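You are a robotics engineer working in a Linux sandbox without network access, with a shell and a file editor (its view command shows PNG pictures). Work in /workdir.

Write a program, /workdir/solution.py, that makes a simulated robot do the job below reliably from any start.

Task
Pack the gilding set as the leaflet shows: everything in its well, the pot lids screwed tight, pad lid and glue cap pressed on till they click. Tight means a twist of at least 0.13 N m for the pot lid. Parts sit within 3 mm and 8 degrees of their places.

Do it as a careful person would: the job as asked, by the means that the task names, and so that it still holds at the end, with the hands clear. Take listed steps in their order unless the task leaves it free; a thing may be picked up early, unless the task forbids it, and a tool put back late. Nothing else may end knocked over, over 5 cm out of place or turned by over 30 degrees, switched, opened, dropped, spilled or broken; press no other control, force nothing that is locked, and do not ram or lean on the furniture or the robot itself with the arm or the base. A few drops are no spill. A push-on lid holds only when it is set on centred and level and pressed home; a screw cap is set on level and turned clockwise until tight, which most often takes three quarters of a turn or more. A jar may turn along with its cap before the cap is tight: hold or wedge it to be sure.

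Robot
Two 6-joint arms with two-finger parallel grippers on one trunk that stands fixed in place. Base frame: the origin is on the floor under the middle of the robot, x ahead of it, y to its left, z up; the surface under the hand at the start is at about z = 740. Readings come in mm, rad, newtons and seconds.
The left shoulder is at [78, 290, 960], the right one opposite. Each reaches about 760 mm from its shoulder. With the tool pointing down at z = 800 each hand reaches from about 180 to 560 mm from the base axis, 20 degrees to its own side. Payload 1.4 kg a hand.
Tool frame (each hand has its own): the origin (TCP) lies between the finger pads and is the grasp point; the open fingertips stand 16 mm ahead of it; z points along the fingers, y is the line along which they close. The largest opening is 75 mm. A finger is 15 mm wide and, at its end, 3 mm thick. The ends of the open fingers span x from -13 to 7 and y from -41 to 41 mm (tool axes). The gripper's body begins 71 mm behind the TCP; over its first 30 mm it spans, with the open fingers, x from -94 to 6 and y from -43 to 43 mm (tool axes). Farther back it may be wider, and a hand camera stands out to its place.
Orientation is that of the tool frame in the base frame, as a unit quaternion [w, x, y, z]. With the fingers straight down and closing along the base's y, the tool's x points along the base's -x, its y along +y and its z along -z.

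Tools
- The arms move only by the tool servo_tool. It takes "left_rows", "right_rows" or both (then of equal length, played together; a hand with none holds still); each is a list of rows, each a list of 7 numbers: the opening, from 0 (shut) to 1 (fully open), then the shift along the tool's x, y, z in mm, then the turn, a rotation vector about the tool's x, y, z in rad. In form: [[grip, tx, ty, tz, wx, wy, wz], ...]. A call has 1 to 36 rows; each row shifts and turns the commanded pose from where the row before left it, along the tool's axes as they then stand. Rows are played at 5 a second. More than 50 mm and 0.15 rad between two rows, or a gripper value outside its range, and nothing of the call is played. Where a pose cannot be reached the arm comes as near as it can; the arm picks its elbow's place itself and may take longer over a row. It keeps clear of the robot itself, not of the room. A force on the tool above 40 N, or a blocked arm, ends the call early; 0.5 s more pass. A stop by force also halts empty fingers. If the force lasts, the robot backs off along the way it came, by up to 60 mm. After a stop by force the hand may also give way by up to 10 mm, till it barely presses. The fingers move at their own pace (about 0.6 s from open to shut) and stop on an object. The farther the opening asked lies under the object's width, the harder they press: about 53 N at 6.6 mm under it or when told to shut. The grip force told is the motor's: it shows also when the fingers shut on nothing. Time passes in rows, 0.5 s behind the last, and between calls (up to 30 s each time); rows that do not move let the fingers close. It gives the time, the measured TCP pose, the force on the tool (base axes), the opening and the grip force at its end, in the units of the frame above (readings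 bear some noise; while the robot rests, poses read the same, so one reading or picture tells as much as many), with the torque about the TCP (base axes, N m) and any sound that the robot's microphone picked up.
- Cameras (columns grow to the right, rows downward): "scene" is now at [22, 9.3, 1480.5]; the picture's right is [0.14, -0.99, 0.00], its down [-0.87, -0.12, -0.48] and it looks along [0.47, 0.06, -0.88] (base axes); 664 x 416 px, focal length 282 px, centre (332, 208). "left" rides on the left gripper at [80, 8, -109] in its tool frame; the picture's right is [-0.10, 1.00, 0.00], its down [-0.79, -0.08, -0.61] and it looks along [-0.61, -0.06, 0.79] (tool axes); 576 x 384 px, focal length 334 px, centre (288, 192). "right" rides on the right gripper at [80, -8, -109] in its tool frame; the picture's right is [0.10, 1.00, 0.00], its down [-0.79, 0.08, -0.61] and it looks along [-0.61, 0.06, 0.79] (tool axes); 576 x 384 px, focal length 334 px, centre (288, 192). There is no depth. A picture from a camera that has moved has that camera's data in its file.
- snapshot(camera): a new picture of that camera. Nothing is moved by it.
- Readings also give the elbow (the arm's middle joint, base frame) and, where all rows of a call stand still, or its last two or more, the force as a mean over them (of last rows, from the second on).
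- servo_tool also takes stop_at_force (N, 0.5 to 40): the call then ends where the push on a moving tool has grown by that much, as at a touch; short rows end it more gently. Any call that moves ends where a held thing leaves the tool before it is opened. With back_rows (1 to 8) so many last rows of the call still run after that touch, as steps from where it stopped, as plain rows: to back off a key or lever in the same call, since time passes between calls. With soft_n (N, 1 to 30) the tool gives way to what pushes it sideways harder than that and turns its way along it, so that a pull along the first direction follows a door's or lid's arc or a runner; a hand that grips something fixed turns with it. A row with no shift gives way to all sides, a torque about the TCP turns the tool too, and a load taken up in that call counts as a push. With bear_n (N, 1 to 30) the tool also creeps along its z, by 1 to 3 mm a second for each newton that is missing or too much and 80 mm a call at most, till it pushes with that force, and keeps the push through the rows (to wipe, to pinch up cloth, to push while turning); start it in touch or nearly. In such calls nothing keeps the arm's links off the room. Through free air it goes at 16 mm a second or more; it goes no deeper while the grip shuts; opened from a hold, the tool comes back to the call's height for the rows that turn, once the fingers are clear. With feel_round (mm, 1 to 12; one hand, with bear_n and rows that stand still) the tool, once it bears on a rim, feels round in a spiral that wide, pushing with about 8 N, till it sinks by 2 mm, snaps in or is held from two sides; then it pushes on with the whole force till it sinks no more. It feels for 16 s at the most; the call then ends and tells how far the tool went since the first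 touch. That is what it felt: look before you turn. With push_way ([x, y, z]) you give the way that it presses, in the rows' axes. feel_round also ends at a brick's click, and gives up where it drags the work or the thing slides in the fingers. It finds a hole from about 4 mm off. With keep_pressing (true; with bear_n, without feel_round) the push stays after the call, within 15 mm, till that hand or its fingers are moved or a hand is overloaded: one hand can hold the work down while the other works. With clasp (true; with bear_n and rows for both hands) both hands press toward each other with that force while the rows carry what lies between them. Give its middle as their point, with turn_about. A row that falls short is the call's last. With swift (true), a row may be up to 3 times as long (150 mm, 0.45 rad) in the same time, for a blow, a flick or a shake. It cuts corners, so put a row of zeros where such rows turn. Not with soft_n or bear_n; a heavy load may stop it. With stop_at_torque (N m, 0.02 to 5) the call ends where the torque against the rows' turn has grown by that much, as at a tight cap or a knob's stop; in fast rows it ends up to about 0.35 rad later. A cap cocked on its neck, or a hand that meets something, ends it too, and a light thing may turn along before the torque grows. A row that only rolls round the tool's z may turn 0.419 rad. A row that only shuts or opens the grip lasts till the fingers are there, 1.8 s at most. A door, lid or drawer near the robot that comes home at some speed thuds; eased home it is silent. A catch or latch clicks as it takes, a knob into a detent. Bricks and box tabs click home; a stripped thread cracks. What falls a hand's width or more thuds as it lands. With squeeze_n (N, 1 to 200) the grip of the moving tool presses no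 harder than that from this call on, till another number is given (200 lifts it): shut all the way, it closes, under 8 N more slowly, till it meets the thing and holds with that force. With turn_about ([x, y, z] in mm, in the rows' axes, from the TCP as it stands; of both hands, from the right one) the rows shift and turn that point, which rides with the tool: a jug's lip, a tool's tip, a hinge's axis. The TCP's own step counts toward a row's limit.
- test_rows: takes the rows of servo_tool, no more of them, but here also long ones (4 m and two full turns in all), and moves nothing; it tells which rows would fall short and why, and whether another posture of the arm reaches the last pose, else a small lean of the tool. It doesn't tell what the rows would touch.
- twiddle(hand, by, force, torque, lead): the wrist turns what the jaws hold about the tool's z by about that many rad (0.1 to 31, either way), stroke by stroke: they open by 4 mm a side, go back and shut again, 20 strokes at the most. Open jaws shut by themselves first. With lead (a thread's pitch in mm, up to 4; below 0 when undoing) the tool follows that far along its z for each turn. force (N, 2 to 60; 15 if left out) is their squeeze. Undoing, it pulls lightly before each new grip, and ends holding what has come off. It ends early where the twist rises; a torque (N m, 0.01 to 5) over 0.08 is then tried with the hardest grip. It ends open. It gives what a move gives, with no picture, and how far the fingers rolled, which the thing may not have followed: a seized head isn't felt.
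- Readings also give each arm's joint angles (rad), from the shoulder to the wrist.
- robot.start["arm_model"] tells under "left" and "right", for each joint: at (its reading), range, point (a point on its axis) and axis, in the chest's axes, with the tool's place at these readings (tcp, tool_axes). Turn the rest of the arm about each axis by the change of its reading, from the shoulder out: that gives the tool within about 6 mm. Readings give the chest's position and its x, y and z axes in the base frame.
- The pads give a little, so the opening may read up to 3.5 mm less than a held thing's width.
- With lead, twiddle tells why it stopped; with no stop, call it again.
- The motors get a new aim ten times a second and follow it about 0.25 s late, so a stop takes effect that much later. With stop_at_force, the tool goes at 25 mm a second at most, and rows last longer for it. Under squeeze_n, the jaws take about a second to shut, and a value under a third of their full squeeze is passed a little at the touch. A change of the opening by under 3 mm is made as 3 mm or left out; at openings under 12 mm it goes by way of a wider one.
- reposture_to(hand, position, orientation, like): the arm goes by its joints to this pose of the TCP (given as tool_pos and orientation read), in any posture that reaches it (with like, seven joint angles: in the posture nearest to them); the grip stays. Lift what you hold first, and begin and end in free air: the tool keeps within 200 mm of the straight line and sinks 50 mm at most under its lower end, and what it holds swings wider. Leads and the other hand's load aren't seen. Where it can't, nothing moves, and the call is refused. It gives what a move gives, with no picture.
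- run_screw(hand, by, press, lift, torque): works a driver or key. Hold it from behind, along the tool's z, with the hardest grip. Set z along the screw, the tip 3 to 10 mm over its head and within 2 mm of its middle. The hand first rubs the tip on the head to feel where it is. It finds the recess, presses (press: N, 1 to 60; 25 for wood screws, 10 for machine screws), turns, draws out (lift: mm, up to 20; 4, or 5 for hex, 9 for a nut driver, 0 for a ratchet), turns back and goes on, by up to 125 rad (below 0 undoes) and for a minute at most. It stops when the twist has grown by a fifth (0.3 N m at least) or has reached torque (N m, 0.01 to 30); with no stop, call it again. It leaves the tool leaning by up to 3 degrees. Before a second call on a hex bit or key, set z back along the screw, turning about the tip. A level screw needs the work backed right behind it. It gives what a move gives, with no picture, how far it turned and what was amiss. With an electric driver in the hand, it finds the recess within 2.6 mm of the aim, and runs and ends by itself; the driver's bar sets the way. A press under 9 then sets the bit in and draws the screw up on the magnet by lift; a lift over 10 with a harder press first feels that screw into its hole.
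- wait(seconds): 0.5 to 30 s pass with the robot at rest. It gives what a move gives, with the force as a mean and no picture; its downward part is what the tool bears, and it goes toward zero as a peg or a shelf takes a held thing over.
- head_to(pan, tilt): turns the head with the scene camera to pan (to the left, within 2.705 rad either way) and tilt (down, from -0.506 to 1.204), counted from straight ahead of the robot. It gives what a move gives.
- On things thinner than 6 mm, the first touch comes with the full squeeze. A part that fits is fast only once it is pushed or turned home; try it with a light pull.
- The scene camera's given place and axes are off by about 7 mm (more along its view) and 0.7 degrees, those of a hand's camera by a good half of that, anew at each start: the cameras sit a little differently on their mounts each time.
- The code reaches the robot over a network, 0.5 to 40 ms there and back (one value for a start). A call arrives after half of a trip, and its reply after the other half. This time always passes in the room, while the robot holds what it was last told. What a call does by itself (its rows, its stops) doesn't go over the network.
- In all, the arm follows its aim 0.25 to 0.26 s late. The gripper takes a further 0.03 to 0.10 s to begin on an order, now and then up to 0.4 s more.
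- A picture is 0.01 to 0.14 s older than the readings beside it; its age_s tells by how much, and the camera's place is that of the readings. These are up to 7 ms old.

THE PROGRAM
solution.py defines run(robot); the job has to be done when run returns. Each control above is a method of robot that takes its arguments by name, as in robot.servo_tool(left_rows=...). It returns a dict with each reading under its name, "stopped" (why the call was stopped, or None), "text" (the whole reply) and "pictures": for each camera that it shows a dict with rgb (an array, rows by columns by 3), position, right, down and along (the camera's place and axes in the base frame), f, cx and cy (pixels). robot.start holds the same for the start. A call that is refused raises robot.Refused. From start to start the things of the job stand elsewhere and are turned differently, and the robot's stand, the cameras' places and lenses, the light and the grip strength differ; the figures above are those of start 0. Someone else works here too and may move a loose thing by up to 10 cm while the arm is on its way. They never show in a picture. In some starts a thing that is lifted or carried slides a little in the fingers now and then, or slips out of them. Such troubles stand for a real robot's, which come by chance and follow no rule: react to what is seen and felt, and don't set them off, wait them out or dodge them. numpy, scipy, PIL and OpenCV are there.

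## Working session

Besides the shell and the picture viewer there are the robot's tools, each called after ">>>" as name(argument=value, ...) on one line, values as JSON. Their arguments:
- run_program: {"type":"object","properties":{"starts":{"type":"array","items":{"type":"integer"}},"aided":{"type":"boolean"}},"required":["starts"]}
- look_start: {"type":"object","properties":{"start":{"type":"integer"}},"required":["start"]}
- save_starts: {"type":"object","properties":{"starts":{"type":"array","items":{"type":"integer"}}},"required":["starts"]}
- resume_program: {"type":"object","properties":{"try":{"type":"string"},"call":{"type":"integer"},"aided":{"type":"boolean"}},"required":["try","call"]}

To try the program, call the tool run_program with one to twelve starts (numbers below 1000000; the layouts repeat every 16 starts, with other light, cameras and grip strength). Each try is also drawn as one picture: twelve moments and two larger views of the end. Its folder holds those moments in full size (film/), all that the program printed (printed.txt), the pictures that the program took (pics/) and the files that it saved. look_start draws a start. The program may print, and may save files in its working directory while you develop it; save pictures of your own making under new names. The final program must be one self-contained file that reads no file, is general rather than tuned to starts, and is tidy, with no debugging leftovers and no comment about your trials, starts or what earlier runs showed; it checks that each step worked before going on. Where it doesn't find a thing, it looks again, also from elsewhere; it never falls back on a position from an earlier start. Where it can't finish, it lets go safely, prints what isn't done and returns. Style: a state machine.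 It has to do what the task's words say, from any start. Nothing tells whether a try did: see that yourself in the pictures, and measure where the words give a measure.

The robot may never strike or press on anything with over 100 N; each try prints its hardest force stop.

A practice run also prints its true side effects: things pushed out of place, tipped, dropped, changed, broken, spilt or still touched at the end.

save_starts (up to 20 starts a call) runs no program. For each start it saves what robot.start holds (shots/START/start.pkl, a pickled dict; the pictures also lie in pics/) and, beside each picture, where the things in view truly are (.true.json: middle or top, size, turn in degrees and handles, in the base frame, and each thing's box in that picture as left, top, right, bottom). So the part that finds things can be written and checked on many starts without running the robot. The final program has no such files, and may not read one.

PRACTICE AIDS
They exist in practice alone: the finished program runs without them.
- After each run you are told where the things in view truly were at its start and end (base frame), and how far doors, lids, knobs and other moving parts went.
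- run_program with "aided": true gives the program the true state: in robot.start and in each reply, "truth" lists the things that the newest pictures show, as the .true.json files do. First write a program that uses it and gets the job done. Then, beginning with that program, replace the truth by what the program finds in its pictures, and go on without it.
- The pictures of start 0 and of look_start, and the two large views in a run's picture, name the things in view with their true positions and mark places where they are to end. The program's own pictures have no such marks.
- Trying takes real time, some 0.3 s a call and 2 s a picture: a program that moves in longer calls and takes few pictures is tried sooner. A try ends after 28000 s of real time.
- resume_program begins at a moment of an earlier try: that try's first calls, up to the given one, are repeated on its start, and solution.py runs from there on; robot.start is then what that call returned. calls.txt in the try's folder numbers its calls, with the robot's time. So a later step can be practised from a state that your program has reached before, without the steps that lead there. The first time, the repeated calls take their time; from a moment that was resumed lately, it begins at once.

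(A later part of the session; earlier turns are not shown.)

```bash
cd /workdir && cat src/p3_parts.py src/p4_room.py src/p5_arm.py
```

```text
# ----------------------------------------------------------------------------------------------- the parts

class Solid:
    """A convex piece of a part.  Its colour names the rule by which its silhouette is looked for."""

    def __init__(self, corners, colour=None, clear=False):
        self.corners, self.colour, self.clear = corners, colour, clear
        self.planes = np.unique(ConvexHull(corners).equations.round(4), axis=0)

    def silhouette(self, eye, spacing):
        middle = self.corners.mean(0)
        along = unit(middle - eye)
        across = unit(np.cross(along, [0.6, 0.8, 0.01]))
        rays = self.corners - eye
        flat = rays @ np.array([across, np.cross(along, across)]).T / (rays @ along)[:, None]
        rim = self.corners[cv2.convexHull((1000 * flat).astype(np.float32), returnPoints=False)[:, 0]]
        return trace(rim, self.colour, spacing, lambda points, tangents: unit(np.cross(tangents, points - eye)))

    def hides(self, points, eye, behind=False):
        """Whether the solid lies before the points as seen from the eye, or also behind them."""
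        height = points @ self.planes[:, :3].T + self.planes[:, 3] + 0.25
        climb = (eye - points) @ self.planes[:, :3].T
        crossing = -height / np.where(abs(climb) < 1e-9, 1e-9, climb)
        enter = np.where(climb < 0, crossing, -np.inf).max(1)
        return np.where(climb >= 0, crossing, np.inf).min(1) > (enter if behind else np.maximum(enter, 0))


def block(width, depth, bottom, top, rounding=0.0, bevel=0.0):
    levels = [(bottom, bevel), (bottom + bevel, 0), (top - bevel, 0), (top, bevel)] if bevel else [(bottom, 0), (top, 0)]
    return np.vstack([rectangle(width - 2 * cut, depth - 2 * cut, z, max(rounding - cut, 0)) for z, cut in levels])


def turned(*profile):
    return np.vstack([circle(radius, z, 28) for radius, z in profile])


def ring(radius, z, colour, upward):
    """The edge of a band round a turned part; `upward` is 1 if the colour lies below it, -1 if above."""
    return trace(circle(radius, z), colour, 1.5, lambda points, _: np.tile(upward * UP, (len(points), 1)))


def star_shape(radius, z):
    angles = np.pi / 2 + np.arange(10) * np.pi / 5
    return np.column_stack([np.cos(angles), np.sin(angles), np.zeros(10)]) * np.tile([radius, 0.42 * radius], 5)[:, None] + [0, 0, z]


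def heart_shape(scale, offset, z):
    t = -np.linspace(0, 2 * np.pi, 48, endpoint=False)
    y = 13 * np.cos(t) - 5 * np.cos(2 * t) - 2 * np.cos(3 * t) - np.cos(4 * t)
    return np.column_stack([16 * np.sin(t) ** 3 * scale, y * scale + offset, np.full(len(t), z)])


ROUND = 24


@dataclass(eq=False)
class Kind:
    """A sort of part: how often it repeats in a turn, the room that it takes, and what it looks like."""
    name: str
    symmetry: int
    body: Solid
    solids: list
    marks: list = field(default_factory=list)

    def __post_init__(self):
        self.size = np.ptp(self.body.corners, axis=0)
        self.middle = np.array([0, 0, self.size[2] / 2])

    def outline(self, view, pose):
        """The edges that a camera can see of the part."""
        eye = place_of(inv(pose), view.pose[:3, 3])
        spacing = max(1.5, 2.5 * norm(eye) / view.focal)
        outlines = []
        for solid in self.solids:
            outline = solid.silhouette(eye, spacing)
            for other in self.solids:
                if other is not solid and other.clear == solid.clear:
                    outline = outline.where(~other.hides(outline.points, eye, other.colour == solid.colour))
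            outlines.append(outline)
        for mark in self.marks:
            seen = np.arange(len(mark.points)) % round(spacing / 1.5) == 0
            for solid in self.solids:
                seen &= solid.clear | ~solid.hides(mark.points, eye)
            outlines.append(mark.where(seen))
        return Outline.join(outlines)


def pot_kind(colour):
    return Kind(f"{colour} pot", 4, Solid(np.vstack([block(36, 36, 0, 21, 2), circle(15.5, 30, 12)])),
                [Solid(block(31, 31, 3, 18.4, 1.2, 1.2), colour), Solid(turned((14.2, 15), (14.2, 25.2)), colour),
                 Solid(block(35.8, 35.8, 0, 21, 2.2, 1.5), "any", True), Solid(turned((15.3, 15), (15.3, 30)), "any", True)],
                [flat_trace(circle(16.1, 25), "neck", 1.5)])


POT_COLOURS = ("magenta", "gold", "blue", "green")
STAMP = block(23.6, 23.6, 0, 41.6, 1.5, 1)
KINDS = {kind.name: kind for kind in [
    *map(pot_kind, POT_COLOURS),
    Kind("lid", ROUND, Solid(turned((19, 0), (19, 11))),
         [Solid(turned((18.45, 0), (18.45, 10.45), (17.65, 11.25)), "black")], [flat_trace(circle(18.8, 9.75), "brim", 1.5)]),
    Kind("sponge", 2, Solid(block(51, 17, 0, 25)), [Solid(block(51, 16.75, 0, 24.25, 1.5, 1), "black")]),
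    Kind("pad", 4, Solid(np.vstack([block(35, 35, 0, 10), rectangle(27, 27, 19)])),
         [Solid(block(34.5, 34.5, 0, 9.6, 1.5, 1), "black"), Solid(block(31.75, 31.75, 5, 14, 2), "black"),
          Solid(block(26, 26, 14, 18, 1), "light")]),
    Kind("pad lid", 4, Solid(block(35, 35, 0, 12)), [],
         [flat_trace(rectangle(34.25, 34.25, 1, 3), "rim", 1.5), flat_trace(rectangle(34, 34, 11.5, 3), "rim", 1.5)]),
    Kind("star", 1, Solid(block(24, 24, 0, 42)), [Solid(STAMP, "any")], [flat_trace(star_shape(10.4, 41.6), "black", 1.5)]),
    Kind("heart", 1, Solid(block(24, 24, 0, 42)), [Solid(STAMP, "brown")], [flat_trace(heart_shape(0.59, 1, 41.6), "light", 1.5)]),
    Kind("brush", ROUND, Solid(turned((13, 0), (15, 55), (12, 63))),
         [Solid(turned((11.8, 0), (12.8, 1), (12.8, 29)), "red"), Solid(turned((12.8, 29), (12.8, 42.25)), "any"),
          Solid(turned((14, 42.25), (15.25, 55.1), (14.5, 58), (12.5, 61), (3, 63)), "any")], [ring(12.8, 29, "red", 1)]),
    Kind("dropper", ROUND, Solid(turned((12, 0), (12, 38), (2, 60))),
         [Solid(turned((11.1, 0), (12.1, 1), (12.1, 38), (7.25, 43)), "any"), Solid(turned((6, 43), (6, 47), (1.5, 59.6)), "any")],
         [ring(12.1, 31.1, "sky", -1), ring(12.1, 36.4, "sky", 1)]),
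    Kind("cap", ROUND, Solid(turned((8, 0), (8, 22))), [Solid(turned((7.75, 0), (7.75, 20.9), (6.75, 21.9)), "sky")])]}


@dataclass(eq=False)
class Part:
    kind: Kind
    pose: np.ndarray

    @property
    def middle(self):
        return place_of(self.pose, self.kind.middle)

    @property
    def corners(self):
        return apply(self.pose, self.kind.body.corners)


def in_sight(outline, pose, view, parts):
    """The piece of an outline that none of the parts hides."""
    for part in parts:
        local = inv(part.pose)
        grown = apply(local @ pose, outline.points) - part.kind.middle
        eye = place_of(local, view.pose[:3, 3]) - part.kind.middle
        outline = outline.where(~part.kind.body.hides(0.93 * grown + part.kind.middle, 0.93 * eye + part.kind.middle))
    return outline


# ------------------------------------------------------------------------------------------------ obstacles

CELL, MAP_CORNER, MAP_SHAPE = 2.0, np.array([-100.0, -900.0]), (650, 900)
LEAFLET_WIDTH, LEAFLET_DEPTH, LEAFLET_HEIGHT = 430.0, 160.0, 262.0
TABLE_RIM = 75.0


def cells(points):
    return np.clip(np.round((points[..., :2] - MAP_CORNER) / CELL).astype(int), 0, np.array(MAP_SHAPE) - 1)


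def pile(heights, points, height, margin=0.0):
    """Raises a height map over the convex footprint of some points."""
    ring = circle(margin, corners=8)
    hull = cv2.convexHull(cells((points[:, None] + ring).reshape(-1, 3))[:, ::-1].astype(np.int32))
    x, y, width, depth = cv2.boundingRect(hull)
    patch = cv2.fillConvexPoly(np.zeros((depth, width), np.float32), hull - [x, y], float(height))
    np.maximum(heights[y:y + depth, x:x + width], patch, out=heights[y:y + depth, x:x + width])


def clearance(heights, poses, points):
    """How high the lowest of some points, carried by each pose, stays over a height map."""
    world = apply(poses, points)
    index = cells(world)
    return (world[..., 2] - heights[index[..., 0], index[..., 1]]).min(-1)


def hand_points(opening):
    """Points on the fingers, the gripper's body, the camera and the wrist, in the tool frame."""
    profile = [(6, z) for z in (16, 8, 0, -12, -25, -38, -50)] + [
        (0, 16), (-6, 16), (-13, 8), (-21, 0), (-31, -10), (-42, -20), (-52, -26), (-63, -33), (-80, -38), (-100, -44)]
    fingers = [(x, sign * (opening / 2 + outer * np.interp(z, [-50, -12, 16], [24, 8, 3])), z)
               for x, z in profile for sign in (-1, 1) for outer in (0, 1)]
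    body = itertools.product(np.linspace(-100, 10, 7), np.linspace(-70, 70, 8), [-57])
    back = itertools.product([-100, 10], np.linspace(-70, 70, 8), [-95])
    camera = itertools.product([66, 86, 108], [-28, -9, 9, 28], [-98, -140])
    stalk = itertools.product([28, 48], [-18, 0, 18], [-96])
    wrist = [point + [-44, 0, z] for point in circle(42, corners=10) for z in (-130, -180)]
    return np.array([*fingers, *body, *back, *camera, *stalk, *wrist], float)


def find_leaflet(view, tray):
    """The middle of the leaflet's foot (y to the back), from the two dark pictures in its lowest row, or None."""
    count, _, stats, centres = cv2.connectedComponentsWithStats((view.maps["purple"] > 0.5).astype(np.uint8))
    spots = [view.on_level(centres[i], TABLE_TOP + 42) for i in np.argsort(-stats[1:, cv2.CC_STAT_AREA])[:5] + 1]
    spots = sorted((spot for spot in spots if place_of(inv(tray), spot)[1] > 110), key=lambda spot: place_of(inv(tray), spot)[1])
    if len(spots) < 2 or abs(norm(spots[0] - spots[1]) - 213) > 30:
        return None
    left, right = sorted(spots[:2], key=lambda spot: place_of(inv(tray), spot)[0])
    return upright(*(left + right)[:2] / 2, TABLE_TOP, np.arctan2(*(right - left)[1::-1])) @ shift(-7, -25)


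class Room:
    """The fixed things: table, board, tray, leaflet and the robot's own posts."""

    def __init__(self, tray, leaflet):
        self.tray = tray
        self.board = tray @ shift(*BOARD_CENTRE, BOARD_TOP - TRAY_TOP)
        self.leaflet = self.board @ shift(0, BOARD_SIZE[1] / 2 + 40, TABLE_TOP - BOARD_TOP) if leaflet is None else leaflet
        self.heights = np.zeros(MAP_SHAPE, np.float32)
        pile(self.heights, apply(self.board, rectangle(1700, 900) + [0, 450 - BOARD_SIZE[1] / 2 - TABLE_RIM, 0]), TABLE_TOP)
        pile(self.heights, apply(self.board, rectangle(*BOARD_SIZE)), BOARD_TOP)
        for corner in rectangle(TRAY_SIZE[0] - 16, TRAY_SIZE[1] - 16):
            pile(self.heights, apply(tray, rectangle(34, 34) + corner), BOARD_TOP + 7)
        pile(self.heights, apply(tray, rectangle(*TRAY_SIZE)), TRAY_TOP)
        for back in np.arange(0, LEAFLET_DEPTH, 4):
            strip = rectangle(LEAFLET_WIDTH, LEAFLET_DEPTH - back) + [0, (LEAFLET_DEPTH + back) / 2, 0]
            pile(self.heights, apply(self.leaflet, strip), TABLE_TOP + (back + 4) * LEAFLET_HEIGHT / LEAFLET_DEPTH, 8)
        for post in (SHOULDER, SHOULDER * [1, -1, 1], np.zeros(3)):
            pile(self.heights, circle(70) + post, 1050)

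    def ground(self, point):
        """Height of the table, the board or the tray under a point."""
        if (abs(place_of(inv(self.tray), point)[:2]) < np.array(TRAY_SIZE) / 2).all():
            return TRAY_TOP
        return BOARD_TOP if (abs(place_of(inv(self.board), point)[:2]) < np.array(BOARD_SIZE) / 2).all() else TABLE_TOP


# ------------------------------------------------------------------------------------------------- the arms

FULL_OPENING = 75.0
NO_PUSH = np.zeros(6)
TRAY_COLOUR = np.array([135.0, 92.0, 167.0])


def reach_margin(side, poses):
    """How far reported poses lie inside the arm's reach and its joints' ranges; 1 is a safe distance."""
    joints, spare = solve_joints(side, poses)
    inside = np.minimum(joints - JOINT_RANGE[:, 0], JOINT_RANGE[:, 1] - joints).min(-1)
    return np.minimum(spare / 10, inside / 0.07)


def white_balance(view):
    return TRAY_COLOUR / np.median(view.rgb[bright_purple(view)], axis=0)


class Arm:
    """One arm with its gripper and camera; all poses given to it are true poses in the world."""

    def __init__(self, robot, hand):
        self.robot, self.hand, self.side = robot, hand, SIDES[hand]
        self.errors = ArmErrors(self.side)
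        self.mount = nominal_mount(self.side)
        self.balance = np.ones(3)
        self.play = np.zeros(6)
        self.drift = np.zeros(6)
        self.lag = np.zeros(6)
        self.pushing = False
        self.read(robot.start)
        self.command = self.reported
        self.grip = min(self.opening / FULL_OPENING, 1.0)
        self.reported_mount = inv(self.reported) @ camera_pose(robot.start["pictures"][hand])

    def read(self, reply):
        w, x, y, z = reply[f"{self.hand}_orientation"]
        self.reported = frame(Rotation.from_quat([x, y, z, w]).as_matrix(), reply[f"{self.hand}_tool_pos"])
        self.opening = reply[f"{self.hand}_grip_width"]

    @property
    def pose(self):
        return nudged(self.errors.true_pose(self.reported, self.play), self.drift)

    def to_reported(self, pose):
        return self.errors.reported_pose(nudged(pose, -self.drift), self.play)

    def margin(self, poses):
        return reach_margin(self.side, self.errors.reported_pose(poses))

    def joints(self, reported):
        return solve_joints(self.side, np.asarray(reported))[0]

    def follow(self, commands, pace=45.0, rest=0, **options):
        """Plays rows through the commanded poses, `pace` mm a row at most, and returns the last reply."""
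        path = [self.command]
        for command in commands:
            path += between(path[-1], command, pace, min(pace / 120, 0.14))
        turns = np.diff(self.joints(path), axis=0)
        path += path[-1:] * rest
        steps = inv(path[:-1]) @ np.array(path[1:])
        rows = np.column_stack([np.full(len(steps), self.grip), steps[:, :3, 3], rotation_vector(steps)]).round(6).tolist()
        before = self.joints(self.reported)
        for first in range(0, len(rows), 36):
            reply = self.robot.servo_tool(**{f"{self.hand}_rows": rows[first:first + 36]}, **options)
            if reply["stopped"]:
                break
        self.read(reply)
        self.command = self.reported if reply["stopped"] else path[-1]
        turns[-1] += self.joints(self.reported) - before - turns.sum(0)
        for turn in turns:
            self.play = np.clip(self.play + turn / 0.002, -1, 1)
        return reply

    def move(self, target, pace=15.0):
        """Goes straight to a pose through free air."""
        if not self.pushing:
            self.lag = self.joints(self.command) - self.joints(self.reported)
        reply = self.push([(pose, NO_PUSH) for pose in between(self.pose, target, pace, min(pace / 120, 0.14))], pace=1.2 * pace)
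        self.pushing = False
        return reply

    def push(self, stages, point=(0, 0, 0), pace=10.0, rest=1, **options):
        """Goes through (pose, wrench) stages, bending the soft joints so that a point of the tool gives the wrench."""
        joints = self.joints(self.to_reported(np.array([pose for pose, _ in stages])))
        bends = [joint_torques(self.side, angles, point, wrench) / JOINT_STIFFNESS for angles, (_, wrench) in zip(joints, stages)]
        self.pushing = True
        return self.follow(link_frames(self.side, joints + self.lag + bends)[-1], pace, rest, **options)

    def settle(self, target, tolerance=1.0, tries=4):
        """Corrects the tool's pose till it is near the target."""
        for _ in range(tries):
            error = gap(self.pose, target)
            if norm(error[:2]) < tolerance and abs(error[2]) < 2 * tolerance and norm(error[3:]) < 0.01 * tolerance:
                break
            self.move(nudged(self.pose, 0.8 * error), pace=8)

    def travel(self, target, heights, load=np.zeros((0, 3)), pace=36.0):
        """Goes joint by joint to a pose, over an arch that clears the height map with the hand and its load."""
        self.drift, self.pushing = np.zeros(6), False
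        start, end = self.joints([self.command, self.to_reported(target)])
        points = np.vstack([hand_points(max(self.opening, self.grip * FULL_OPENING)), load])
        for lift in np.arange(0, 0.6, 0.03):
            arch = np.array([0, -lift, 0, lift, 0, 0])
            top = np.clip(np.linspace(start, end, 80) + arch, *JOINT_RANGE.T)
            if clearance(heights, self.errors.true_pose(link_frames(self.side, top)[-1]), points).min() > 11:
                break
        joints = np.vstack([np.linspace(start, top[0], 20), top, np.linspace(top[-1], end, 20)])
        path = link_frames(self.side, joints)[-1]
        steps = gap(path[:-1], path[1:])
        run = np.append(0, np.cumsum(np.maximum(norm(steps[:, :3], axis=1) / pace, norm(steps[:, 3:], axis=1) / 0.13)))
        marks = np.linspace(0, run[-1], int(run[-1]) + 2)[1:]
        commands = link_frames(self.side, np.column_stack([np.interp(marks, run, angles) for angles in joints.T]))[-1]
        return self.follow(commands, rest=1)

    def set_grip(self, opening, **options):
        self.grip = float(np.clip(opening / FULL_OPENING, 0, 1))
        return self.follow([self.command], **options)

    def look(self):
        picture = self.robot.snapshot(camera=self.hand)["pictures"][self.hand]
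        self.reported = camera_pose(picture) @ inv(self.reported_mount)
        return self.view_of(picture)

    def view_of(self, picture):
        return View(picture, self.pose @ self.mount, self.balance, gripper_cover(picture, self.side, self.mount, self.opening))

    def viewpoints(self, target, distance, heights, dip=0.3):
        """Reachable, clear tool poses from which the camera sees a point `dip` beyond its picture's middle."""
        yaw, pitch, bank = np.meshgrid(np.radians(np.arange(-180, 180, 15)), np.radians(np.arange(-40, 31, 10)),
                                       np.radians([-15, 0, 15]))
        poses = spin(2, yaw.ravel()) @ spin(1, pitch.ravel()) @ spin(0, bank.ravel()) @ FINGERS_DOWN
        poses[:, :3, 3] = target - place_of(poses, place_of(self.mount, distance * unit(np.array([0, -dip, 1]))))
        return poses[(self.margin(poses) > 2) & (clearance(heights, poses, hand_points(FULL_OPENING)) > 14)]
```

```bash
cd /workdir && cat src/p9_job.py dev/xlib.py dev/rec.py dev/x_e6.py dev/x_e4.py dev/x_e5.py dev/data.py dev/fits.py dev/build.py dev/x_survey.py
```

```text
# -------------------------------------------------------------------------------------------------- the job

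TALLEST_PART = 66.0


class Job:
    def __init__(self, robot):
        self.robot = robot
        self.arms = {hand: Arm(robot, hand) for hand in SIDES}
        self.room = None
        self.scene_error = np.eye(4)
        self.scene_balance = np.ones(3)

    def park(self, arm, heights):
        arm.travel(shift(250, 480 * arm.side, 1000) @ FINGERS_DOWN, heights)

    def scene_view(self):
        picture = self.robot.snapshot(camera="scene")["pictures"]["scene"]
        return View(picture, self.scene_error @ camera_pose(picture), self.scene_balance)

    def find_room(self):
        for arm in self.arms.values():
            self.park(arm, np.full(MAP_SHAPE, BOARD_TOP + TALLEST_PART))
        view = self.scene_view()
        seen = find_tray(view)
        tray = upright(*seen[:2, 3], TRAY_TOP, heading(seen))
        self.scene_error = tray @ inv(seen)
        self.scene_balance = white_balance(view)
        self.room = Room(tray, find_leaflet(self.scene_view(), tray))

    def blind_heights(self):
        return np.maximum(self.room.heights, BOARD_TOP + TALLEST_PART)

    def sight_tray(self, arm, view, outline=TRAY_OUTLINE, rough=False):
        camera = aim_at_tray(view, self.room.tray) if rough else view.pose
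        view.pose = camera
        reaches, spread = ((16, 10, 6, 3, 2, 1.5), [15, 15, 15, 0.05, 0.05, 0.05]) if rough else ((6, 3, 2, 1.5), [3, 3, 3, 0.01, 0.01, 0.01])
        fit = fit_pose([view], self.room.tray, lambda *_: outline, reaches, spread, pivot=place_of(inv(self.room.tray), arm.pose[:3, 3]))
        if fit.share < 0.6 or fit.count < 120:
            return fit, False
        view.pose = self.room.tray @ inv(fit.pose) @ camera
        tool = view.pose @ inv(arm.mount)
        arm.errors.learn(arm.reported, arm.play, tool)
        return fit, True

    def calibrate(self, arm):
        heights = self.blind_heights()
        poses = np.concatenate([arm.viewpoints(place_of(self.room.tray, (u, v, 0)), 250, heights + 25, 0.2)
                                for u in (-70, 0, 70) for v in (-20, 30)])
        joints = solve_joints(arm.side, poses)[0]
        order = [np.argmin(norm(joints - joints.mean(0), axis=1))]
        arm.travel(poses[order[0]], heights + 25)
        shots = []
        for opening in (25, 50, FULL_OPENING):
            arm.set_grip(opening)
            arm.set_grip(opening)
            shots.append((self.robot.snapshot(camera=arm.hand)["pictures"][arm.hand], arm.opening))
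        arm.mount, share = measure_mount(arm.side, shots)
        arm.balance = white_balance(arm.view_of(shots[-1][0]))
        for _ in range(9):
            arm.travel(poses[order[-1]], heights + 15)
            self.sight_tray(arm, arm.look(), rough=len(arm.errors.samples) < 4)
            order.append(np.argmax(norm((joints[:, None] - joints[order]) * [2, 2, 2, 1, 1, 0.6], axis=2).min(1)))

    def survey(self, arm):
        heights = self.blind_heights()
        views = []
        arm.set_grip(0)
        for u, v in ((90, -160), (90, -10), (90, 150), (290, 200), (400, 130), (380, -10), (330, -160)):
            target = place_of(self.room.board, (-arm.side * u, v, 0))
            poses = arm.viewpoints(target, 290, heights)
            if len(poses):
                down = -(poses @ arm.mount)[:, 2, 2]
                facing = poses[:, :3, 0] @ -self.room.board[:3, 1]
                arm.travel(poses[np.argmax(3 * down + facing - abs(poses[:, 2, 1]))], heights)
                views.append(arm.look())
        return views

NAMES={'pot lid':'lid','set sponge':'sponge','felt glue pad':'pad','glue pad lid':'pad lid','new star stamp':'star','new heart stamp':'heart','stubby dusting brush':'brush','tacky glue dropper':'dropper','dropper cap':'cap',**{f'{c} flake pot':f'{c} pot' for c in('magenta','gold','blue','green')}}
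def resume(robot, run):
    robot = Spy(robot)
    st = pickle.load(open(f"/workdir/runs/{run}/state.pkl", "rb"))
    r = robot.wait(seconds=0.5)
    robot.start = dict(r, pictures={h: robot.snapshot(camera=h)["pictures"][h] for h in SIDES})
    job = Job(robot)
    job.room = Room(st["tray"], st["leaflet"]); job.scene_error = st["scene_error"]; job.scene_balance = st["scene_balance"]
    for h, a in job.arms.items():
        s = st["arms"][h]; a.errors.weights = s["weights"]; a.errors.samples = s["samples"]; a.mount = s["mount"]; a.balance = s["balance"]
    c = np.round((job.room.tray[:2, 3] - [32, 0]) / 50) * 50 + [32, 0]
    job.W = job.room.tray @ inv(upright(*c, 768, -np.pi / 2))
    T = {}
    f = open(f"/workdir/runs/{run}/rec.pkl", "rb")
    while True:
        try: r = pickle.load(f)
        except Exception: break
        for t in (r.get("truth") or []) + (r.get("start_truth") or []):
            if t["name"] in NAMES: T[t["name"], tuple(t["centre"])] = t
    job.parts = []
    for t in T.values():
        k = KINDS[NAMES[t["name"]]]
        job.parts.append(Part(k, job.W @ upright(*t["centre"], np.radians(t["yaw"])) @ shift(z=-k.size[2] / 2))); job.parts[-1].t = t
    rec(kind="room", tray=job.room.tray, leaflet=job.room.leaflet, scene_error=job.scene_error, scene_balance=job.scene_balance, start_truth=list(T.values()))
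    return robot, job
def part_at(job, name, xy=None):
    c = [p for p in job.parts if p.kind.name == name]
    return c[0] if xy is None else min(c, key=lambda p: norm(np.array(p.t["centre"][:2]) - xy))
def truth_of(job, part):
    c = [t for t in job.robot.truth or [] if NAMES.get(t["name"]) == part.kind.name]
    if not c: return None
    t = min(c, key=lambda t: norm(place_of(job.W, t["centre"]) - part.middle))
    return f"true-est {place_of(job.W, t['centre']) - part.middle} true {t['centre']} yaw {t['yaw']} tilt {t['tilt']} est tilt {57.3*lean(part.pose):.1f} yaw {57.3*(heading(part.pose)-heading(job.W)):.1f}"
def heights_of(job, but=()):
    h = job.room.heights.copy()
    for p in job.parts:
        if p not in but: pile(h, p.corners, p.corners[:, 2].max(), 1.5)
    return h
def grip_pose(yaw, pitch, low):
    height = low + 5 * np.cos(pitch) + 6 * abs(np.sin(pitch))
    return spin(2, yaw) @ shift(z=height) @ spin(1, pitch) @ FINGERS_DOWN @ shift(z=-11)
def goal(job, well, depth):
    return job.room.tray @ shift(*WELLS[well][0], -depth)
def choose(job, arm, part, target, low, width, pitches=(0, -10, -20, -30, -38, 10, 20, 30), yaws=None):
    h = heights_of(job, [part]); best = None
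    n = part.kind.symmetry
    for pitch in np.radians(pitches):
        for yaw in (yaws if yaws is not None else np.arange(24) * np.pi / 12 if n == ROUND else np.arange(2) * np.pi if n == 2 else np.arange(4) * np.pi / 2):
            G = grip_pose(yaw, pitch, low); a = part.pose @ G
            ma = min(arm.margin(a), arm.margin(raised(a, 70)))
            if ma < 1 or clearance(h, a, hand_points(width + 16)) < 0: continue
            for k in range(n):
                g = target @ spin(2, k * 2 * np.pi / n); b = g @ G
                mb = min(arm.margin(b), arm.margin(raised(b, 60)))
                if mb < 1 or clearance(h, b, hand_points(width + 6)) < -3: continue
                s = min(ma, mb, 5) - 4 * abs(pitch)
                if best is None or s > best[0]: best = (s, G, g, pitch, yaw)
    log("choose", part.kind.name, None if best is None else (round(best[0], 1), np.degrees(best[3]), np.degrees(best[4])))
    return best[1], best[2]
def state(arm, tag):
    r = arm.robot.last
    log(f"   {tag} [{arm.robot.n}] pose {arm.pose[:3,3]} cmd-rep {fmt(gap(arm.reported, arm.command))} F {np.array(r[arm.hand+'_ft_force'])} T {np.array(r[arm.hand+'_wrist_torque'])} w {arm.opening} gf {r[arm.hand+'_grip_force']}")
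def fix_on_tray(job, arm, view):
    o = in_sight(TRAY_OUTLINE, job.room.tray, view, job.parts)
    f = fit_pose([view], job.room.tray, lambda *_: o, (8, 4, 2, 1.5), [2, 2, 2, .006, .006, .006], pivot=place_of(inv(job.room.tray), arm.pose[:3, 3]))
    ok = f.share > .6 and f.count > 80
    if ok:
        view.pose = job.room.tray @ inv(f.pose) @ view.pose
        arm.drift = gap(arm.errors.true_pose(arm.reported, arm.play), view.pose @ inv(arm.mount))
    log("   tray", view.n, ok, round(f.share, 2), int(f.count), "drift", fmt(arm.drift), "sd", fmt(f.spread))
    return ok
def refit(job, arm, part, view, spread, reaches=(8, 4, 2, 1.5), prior=None):
    f = fit_pose([view], part.pose, part.kind.outline, reaches, spread, prior, pivot=part.kind.middle)
    d = gap(part.pose @ shift(*part.kind.middle), f.pose @ shift(*part.kind.middle)); part.pose = f.pose
    log("   fit", part.kind.name, view.n, round(f.share, 2), int(f.count), "moved", fmt(d), truth_of(job, part))
    rec(kind="fit", n=view.n, name=part.kind.name, pose=f.pose, cam=view.pose)
    return f
def pick(job, arm, part, G, width, squeeze=200):
    arm.grip = (width + 16) / 75
    arm.travel(raised(part.pose @ G, 70), heights_of(job))
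    for h in (20, 0):
        v = arm.look(); fix_on_tray(job, arm, v)
        refit(job, arm, part, v, [4, 4, 1, .02, .02, .1], (14, 8, 4, 2, 1.5))
        arm.move(raised(part.pose @ G, h), pace=15)
        log("   err", fmt(gap(arm.pose, raised(part.pose @ G, h))))
    v = arm.look(); refit(job, arm, part, v, [2, 2, 1, .01, .01, .05]); log("   before grip", fmt(gap(arm.pose, part.pose @ G)))
    arm.settle(part.pose @ G, 1.3); state(arm, "at part")
    arm.set_grip(0, squeeze_n=squeeze); arm.set_grip(0); state(arm, "shut")
    held = inv(arm.pose) @ part.pose
    arm.move(raised(arm.pose, 45), pace=15); state(arm, "lifted")
    part.pose = arm.pose @ held
    refit(job, arm, part, arm.look(), [1.5, 1.5, 1.5, .015, .015, .02])
    return inv(arm.pose) @ part.pose
def in_hand(arm, sd):
    R = np.kron(np.eye(2), arm.pose[:3, :3]); return R @ np.diag(np.square(sd)) @ R.T
def observe(job, arm, part, held, sd=.5):
    part.pose = arm.pose @ held
    v = arm.look(); fix_on_tray(job, arm, v)
    P = arm.pose @ held; k = part.kind
    f = fit_pose([v], P, k.outline, (3, 2, 1.5), in_hand(arm, [.6, .4, .6, .004, .008, .006]), pivot=k.middle)
    fs = [fit_pose([v], arm.pose @ shift(x, 0, z) @ held, k.outline, (8, 4, 2, 1.5), in_hand(arm, [4, .5, 4, .01, .08, .01]), P, k.middle) for x, z in ((0, 0), (3, 2), (-3, -2), (-2, 3), (2, -3))]
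    b = max(fs, key=lambda f: f.count)
    if b.count > 1.15 * f.count: log("   SLID", round(f.share, 2)); f = b
    part.pose = f.pose
    log("   held", k.name, v.n, round(f.share, 2), int(f.count), "moved", fmt(gap(held @ shift(*k.middle), inv(arm.pose) @ f.pose @ shift(*k.middle))), truth_of(job, part))
    rec(kind="fit", n=v.n, name=k.name, pose=f.pose, cam=v.pose)
    return inv(arm.pose) @ part.pose
def bring(job, arm, part, held, g, rim):
    arm.travel(raised(g, rim + 25) @ inv(held), heights_of(job, [part]), apply(held, part.kind.body.corners))
    for h in (8, 2.5):
        held = observe(job, arm, part, held); log("   part err", fmt(gap(part.pose, g)))
        arm.move(raised(g, rim + h) @ inv(held), pace=8)
    for _ in range(3):
        held = observe(job, arm, part, held); e = gap(part.pose, g); log("   part err", fmt(e))
        if norm(e[:2]) < .7: break
        arm.move(nudged(arm.pose, .8 * gap(arm.pose, raised(g, rim + 2.5) @ inv(held))), pace=8)
    return held
def down_in_tool(arm): return (arm.command[:3, :3].T @ -UP).tolist()
def release(job, arm, part, width):
    arm.set_grip(width + 7, squeeze_n=200); state(arm, "opened")
    arm.move(raised(arm.pose, 50), pace=12)
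    v = arm.look(); fix_on_tray(job, arm, v); refit(job, arm, part, v, [2, 2, 4, .03, .03, .03])
    log("   in tray", place_of(inv(job.room.tray), part.pose[:3, 3]))

def wr(f=(0, 0, 0), t=(0, 0, 0)): return np.array([*f, *t], float)
def insert(job, arm, part, held, well, g, corner, depth, tilt=np.radians(9), back=3.0):
    """g: part pose with underside at the rim"""
    u = unit(np.array([*corner, 0.])); uw = g[:3, :3] @ u
    c = np.array([*(np.sign(corner) * part.kind.size[:2] / 2), 0]) if part.kind.symmetry != ROUND else u * (WELLS[well][1][0] / 2 - .6)
    def pose(b, z, t): return g @ shift(*(c - b * u + z * UP)) @ from_vector([0, 0, 0, *(t * np.cross(UP, u))]) @ shift(*-c)
    arm.travel(pose(back, 28, tilt) @ inv(held), heights_of(job, [part]), apply(held, part.kind.body.corners))
    for h in (10, 2):
        held = observe(job, arm, part, held)
        arm.move(pose(back, h, tilt) @ inv(held), pace=8)
    held = observe(job, arm, part, held); log("   start err", fmt(gap(pose(back, 2, tilt) @ shift(*c), part.pose @ shift(*c))))
    pt = place_of(held, c); H = inv(held)
    arm.lag = arm.joints(arm.command) - arm.joints(arm.reported)
    def rep(tag): state(arm, tag); log("     corner", fmt(gap(g @ shift(*c), arm.pose @ held @ shift(*c))))
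    arm.push([(pose(back, -4, tilt) @ H, wr(-.7 * UP))], pt, pace=4); rep("dip")
    side = np.cross(UP, uw)
    arm.push([(pose(0, -4, tilt) @ H, wr(-.7 * UP + 1.2 * uw + s * .6 * side)) for s in (0, 1, -1, 0)], pt, pace=4); rep("slide")
    arm.push([(pose(0, -depth, 0) @ H, wr(-1 * UP + .8 * uw))], pt, pace=3); rep("right")
    arm.push([(pose(0, -depth, 0) @ H, wr(-3 * UP))], pt, pace=4); rep("seat")
    held = observe(job, arm, part, held)
    log("   in tray", place_of(inv(job.room.tray), part.pose[:3, 3]))
    arm.push([(arm.pose, wr(-.5 * UP))], pt, pace=6); rep("ease")
    return held
def seat_pots(job):
    for i, c in enumerate(("magenta", "gold", "blue")):
        part_at(job, c + " pot").pose = goal(job, f"pot {i}", 12)
def yaw_range(job, arm, base, pitch, low, h, width):
    ys = np.radians(np.arange(-180, 180, 5)); P = base @ spin(2, ys) @ grip_pose(0, pitch, low)
    ok = (arm.margin(P) > 1.5) & (clearance(h, P, hand_points(width + 10)) > 0)
    return ys[ok]
def identify(job, arm, part):
    k = part.kind; t = part.t; c = part.middle
    P = arm.viewpoints(c, 200, heights_of(job), .25); down = -(P @ arm.mount)[:, 2, 2]
    arm.grip = 1; arm.travel(P[np.argmax(down - abs(P[:, 2, 1]))], heights_of(job)); v = arm.look(); fix_on_tray(job, arm, v)
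    y = heading(part.pose)
    if t["tilt"] < 3: H = [upright(*c, y + i * np.pi / 2) for i in range(4)]
    elif t["tilt"] > 60: H = [upright(*c, a) @ spin(1, np.pi / 2) for a in np.arange(0, 6.28, .2618)]
    else: H = [upright(*c, a) @ spin(1, np.radians(t["tilt"])) @ spin(2, y - a) for a in np.arange(4) * np.pi / 2]
    s = .01 if t["tilt"] < 3 else .1
    f = max((fit_pose([v], h @ shift(*-k.middle), k.outline, (8, 4, 2, 1.5), [3, 3, 1, s, s, .1], pivot=k.middle) for h in H), key=lambda f: f.count)
    part.pose = f.pose; log("identify", k.name, v.n, round(f.share, 2), truth_of(job, part)); rec(kind="fit", n=v.n, name=k.name, pose=f.pose, cam=v.pose)


# ---- development recorder
import pickle, time
np.set_printoptions(precision=2, suppress=True, linewidth=200)
_LOG = open("log.txt", "w"); _REC = open("rec.pkl", "wb")
def log(*a):
    print(*a, file=_LOG); _LOG.flush()
def rec(**k):
    pickle.dump(k, _REC); _REC.flush()
def fmt(v): return np.array2string(np.asarray(v) * [1, 1, 1, 57.3, 57.3, 57.3])
class Spy:
    def __init__(s, robot): s._r = robot; s.start = robot.start; s.n = 0; s.t = 0; s.truth = robot.start.get("truth"); s.last = robot.start
    def __getattr__(s, name):
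        f = getattr(s._r, name)
        if name == "Refused": return f
        def call(**k):
            r = f(**k); s.n += 1; s.t = r.get("time_s", s.t)
            if r.get("truth") is not None and name == "snapshot": s.truth = r["truth"]
            if name != "snapshot":
                s.last = r
                extra = [l for l in r["text"].split("\n") if not l.startswith(("time_s", "left_", "right_", "chest", "head pan", "left joints allow", "right joints allow", "truth"))]
                if extra or r.get("stopped"): log(f"  [{s.n} {s.t}] {name}", {a: b for a, b in k.items() if "rows" not in a}, "STOP:", r.get("stopped"), "|", " / ".join(extra)[:400])
            else:
                p = r["pictures"][k["camera"]]
                rec(kind="pic", n=s.n, cam=k["camera"], meta={a: b for a, b in p.items() if a != "rgb"}, truth=r.get("truth"))
            return r
        return call
_look = Arm.look
def _rec_look(self):
    v = _look(self); v.n = self.robot.n
    rec(kind="view", n=v.n, hand=self.hand, pose=v.pose, mount=self.mount, opening=self.opening, balance=self.balance, reported=self.reported, play=self.play.copy())
    return v
Arm.look = _rec_look
_follow = Arm.follow
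def _rec_follow(self, commands, *a, **k):
    c0, r0 = self.command, self.reported; r = _follow(self, commands, *a, **k)
    rec(kind="move", n=self.robot.n, hand=self.hand, c0=self.joints(c0), r0=self.joints(r0), c1=self.joints(self.command), r1=self.joints(self.reported), path=self.joints(np.array(commands)), pace=a[0] if a else k.get("pace"), pushing=self.pushing, stopped=r["stopped"])
    return r
Arm.follow = _rec_follow
def run(robot):
    robot, job = resume(robot, "009_start0"); seat_pots(job)
    job.park(job.arms["left"], heights_of(job))
    arm = job.arms["right"]
    for name, xy, well, low, width, sq, depth in (("pad", None, "pad", 5, 35, 25, 8), ("sponge", (547, -198), "sponge 1", 15, 17, 12, 15), ("star", None, "star", 26, 24, 40, 15), ("heart", None, "heart", 26, 24, 40, 15), ("brush", None, "brush", 24, 26, 40, 15), ("dropper", None, "dropper", 22, 24, 30, 15)):
      try:
        part = part_at(job, name, xy); identify(job, arm, part)
        g0 = goal(job, well, depth) @ spin(2, np.pi / 2 if name == "sponge" else 0)
        G, g = choose(job, arm, part, g0, low, width, yaws=np.arange(4) * np.pi / 2 if name in ("star", "heart") else None)
        held = pick(job, arm, part, G, width, sq)
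        held = insert(job, arm, part, held, well, raised(g, depth), (1, 1), depth)
        release(job, arm, part, width)
      except Exception as e: log("FAILED", name, repr(e))
    pickle.dump([(p.kind.name, p.pose) for p in job.parts], open("parts.pkl", "wb"))
def run(robot):
    robot, job = resume(robot, "009_start0"); seat_pots(job)
    arm = job.arms["left"]
    pot = part_at(job, "gold pot"); lid = part_at(job, "lid", (357, 261))
    top = shift(*pot.pose[:3, 3]) @ shift(z=21)
    pitch = np.radians(-20); hi, lo = np.radians([30, -90])
    G = grip_pose(-heading(lid.pose), pitch, 3)
    held = pick(job, arm, lid, G, 38, squeeze=30)
    g = top @ spin(2, hi) @ grip_pose(0, pitch, 3) @ inv(G)
    arm.travel(raised(g, 35) @ inv(held), heights_of(job, [lid]), apply(held, lid.kind.body.corners))
    for z in (20, 14, 12, 11):
        held = observe(job, arm, lid, held); log("   part err", fmt(gap(g, lid.pose)))
        arm.move(raised(g, z) @ inv(held), pace=8)
    held = observe(job, arm, lid, held); log("   part err", fmt(gap(g, lid.pose)))
    H = inv(held); pt = held[:3, 3]
    def rep(tag): state(arm, tag); log("     lid", fmt(gap(g, arm.pose @ held)))
    arm.push([(raised(g, 6) @ H, wr(-.3 * UP))], pt, pace=4); rep("down")
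    for r in (.5, 1, 1.5):
        arm.push([(raised(g, 6) @ H, wr([r * np.cos(a), r * np.sin(a), -.7])) for a in np.arange(0, 6.3, .5)] + [(raised(g, 6) @ H, wr(-.7 * UP))], pt, pace=6); rep("circle")
        if gap(g, arm.pose @ held)[2] < 7: break
    held = observe(job, arm, lid, held); log("   part err", fmt(gap(g, lid.pose))); H = inv(held)
    arm.push([(raised(g, 4) @ H, wr(-3 * UP))], pt, pace=4); rep("down")
    held = observe(job, arm, lid, held); log("   part err", fmt(gap(g, lid.pose)))
    if gap(g, arm.pose @ held)[2] > 8: return
    for stroke in range(5):
        for a in np.arange(1, 100) * np.radians(20):
            if a > hi - lo + .01: break
            r = arm.push([(raised(g, 2) @ spin(2, -a) @ H, wr(-2 * UP))], pt, pace=8, rest=2)
            e = gap(g @ spin(2, -a), arm.pose @ held)
            log(f"  s{stroke} a{np.degrees(a):.0f}", fmt(e), "T", np.array(r["left_wrist_torque"]), "F", np.array(r["left_mean force"]), arm.opening, r["left_grip_force"])
        observe(job, arm, lid, held)
        arm.push([(arm.pose, NO_PUSH)], pt)
        arm.set_grip(48); arm.pushing = False
        back = [g @ spin(2, -a) @ H for a in np.linspace(hi - lo, 0, 8)]
        arm.push([(raised(p, 6), NO_PUSH) for p in back], pace=30); arm.pushing = False
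        lid.pose = raised(g, 2); v = arm.look(); fix_on_tray(job, arm, v); refit(job, arm, lid, v, [1, 1, 3, .03, .03, .01]); log("   lid on pot", fmt(gap(g, lid.pose)))
        z = gap(g, lid.pose)[2]
        arm.settle(raised(g, z) @ H); arm.set_grip(0, squeeze_n=12); held = inv(arm.pose) @ lid.pose; H = inv(held); rep("regrip")
    arm.push([(arm.pose, NO_PUSH)], pt); arm.set_grip(50); arm.move(raised(arm.pose, 50)); arm.look()
def run(robot):
    robot, job = resume(robot, "009_start0"); seat_pots(job)
    arm = job.arms["left"]
    pot = part_at(job, "gold pot"); lid = part_at(job, "lid", (357, 261))
    lid.pose = shift(*pot.pose[:3, 3]) @ shift(z=20.5)
    G = grip_pose(np.radians(20), np.radians(-20), 4)
    arm.grip = 50 / 75
    arm.travel(raised(lid.pose @ G, 50), heights_of(job))
    for h in (15, 0):
        v = arm.look(); fix_on_tray(job, arm, v); arm.move(raised(lid.pose @ G, h))
    arm.settle(lid.pose @ G); arm.set_grip(0, squeeze_n=200); arm.set_grip(0)
    arm.lag = arm.joints(arm.command) - arm.joints(arm.reported)
    P0 = arm.pose; pt = place_of(inv(P0), lid.middle)
    for t in (.1, .2, .3, .4, .5, .6, .8, 1.0, 1.3, 1.6, 2.0):
        for _ in range(2):
            e = gap(P0, arm.pose); P = shift(*lid.middle) @ spin(2, e[5]) @ shift(*-lid.middle) @ P0
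            r = arm.push([(P, wr(-1 * UP, -t * UP))], pt, pace=5, rest=3)
        arm.look()
        log(t, fmt(gap(P0, arm.pose)), "T", np.array(r["left_wrist_torque"]), arm.opening, r["left_grip_force"], [(x["name"][:8], x["centre"], x["yaw"], x["tilt"]) for x in robot.truth if x["name"] in ("gold flake pot",) or x["name"] == "pot lid" and x["centre"][2] > 770])
    arm.push([(arm.pose, NO_PUSH)], pt); arm.set_grip(50); arm.move(raised(arm.pose, 50)); arm.look()
import pickle,cv2,numpy as np,json,glob
import prog
from prog import *
np.set_printoptions(precision=2,suppress=True,linewidth=200)
def load(run):
    R=[]; f=open(f'/workdir/runs/{run}/rec.pkl','rb')
    while True:
        try: R.append(pickle.load(f))
        except Exception: break
    return R
class Run:
    def __init__(s,run):
        s.run=run; s.R=load(run); s.pics={r['n']:r for r in s.R if r['kind']=='pic'}; s.views={r['n']:r for r in s.R if r['kind']=='view'}
        import os
        fs=sorted((f for f in glob.glob(f'/workdir/runs/{run}/pics/*.png') if not os.path.basename(f).startswith('000_')),key=lambda f:int(os.path.basename(f).split('_')[0])); s.files=dict(zip(sorted(s.pics),fs[len(fs)-len(s.pics):]))
        rm=[r for r in s.R if r['kind']=='room']
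        if rm: s.rm=rm[0]; s.room=Room(s.rm['tray'],s.rm['leaflet'])
    def picture(s,n):
        r=s.pics[n]; return dict(r['meta'],rgb=cv2.imread(s.files[n])[...,::-1].copy())
    def view(s,n):
        p=s.picture(n)
        if s.pics[n]['cam']=='scene': v=View(p,s.rm['scene_error']@camera_pose(p),s.rm['scene_balance'])
        else:
            r=s.views[n]; v=View(p,r['pose'],r['balance'],gripper_cover(p,SIDES[r['hand']],r['mount'],r['opening']))
        v.n=n; return v
    def survey(s): return [n for r in s.R if r['kind']=='survey' for n in r['n']]
    def truth(s):
        T={}
        for tr in [s.rm.get('start_truth') or []]+[r['truth'] or [] for r in s.pics.values()]:
            for t in tr: T[t['name'],tuple(t['centre'])]=t
        c=[t for t in T.values() if 'insert' in t['name']]
        if c: c=np.array(c[0]['centre'][:2])
        else: c=np.round((s.room.tray[:2,3]-[32,0])/50)*50+[32,0]
        W=s.room.tray@inv(upright(*c,768,-np.pi/2))
        return [dict(t,world=place_of(W,t['centre']),wyaw=np.radians(t['yaw'])+heading(W)) for t in T.values() if 'gilding' not in t['name']]
from ov import *
import sys
def show(run,ns,px=400,cols=3,raw=False,half=None):
    r=Run(run); F={}
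    for x in r.R:
        if x['kind']=='fit': F[x['n']]=x
    ims=[]
    for n in ns:
        x=F[n]; v=r.view(n); v.pose=x['cam']
        ims.append(overlay(v,KINDS[x['name']],x['pose'],px,not raw,half))
    mont(ims,cols)
if __name__=='__main__':
    show(sys.argv[1],[int(a) for a in sys.argv[2].split(',')],raw=len(sys.argv)>3)
import glob,sys
src=''.join(open(f).read() for f in sorted(glob.glob('/workdir/src/p*.py')))
open('/workdir/dev/prog.py','w').write(src)
if len(sys.argv)>1:
    extra='' if sys.argv[1]=='final' else open('/workdir/dev/rec.py').read()+''.join(open(f).read() for f in sys.argv[1:] if f!='dev')
    open('/workdir/solution.py','w').write(src+extra)
_st = Job.sight_tray
def _sight(self, arm, view, **k):
    before = arm.pose; t = time.time(); fit, ok = _st(self, arm, view, **k)
    log("tray", arm.hand, view.n, ok, round(fit.share, 2), int(fit.count), "pred err", fmt(gap(before, view.pose @ inv(arm.mount))), "res", fmt(gap(arm.pose, view.pose @ inv(arm.mount))), round(time.time() - t, 2))
    return fit, ok
Job.sight_tray = _sight
def run(robot):
    robot = Spy(robot); job = Job(robot); job.find_room()
    log("tray", job.room.tray[:3, 3], "leaflet", job.room.leaflet[:3, 3], heading(job.room.leaflet))
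    for arm in job.arms.values():
        job.calibrate(arm)
        rec(kind="survey", n=[v.n for v in job.survey(arm)])
        job.park(arm, job.blind_heights()); arm.set_grip(75)
    job.scene_view()
    rec(kind="room", tray=job.room.tray, leaflet=job.room.leaflet, scene_error=job.scene_error, scene_balance=job.scene_balance, start_truth=robot.start.get("truth"))
    pickle.dump(dict(tray=job.room.tray, leaflet=job.room.leaflet, scene_error=job.scene_error, scene_balance=job.scene_balance, arms={h: dict(weights=a.errors.weights, samples=a.errors.samples, mount=a.mount, balance=a.balance) for h, a in job.arms.items()}), open("state.pkl", "wb"))
```

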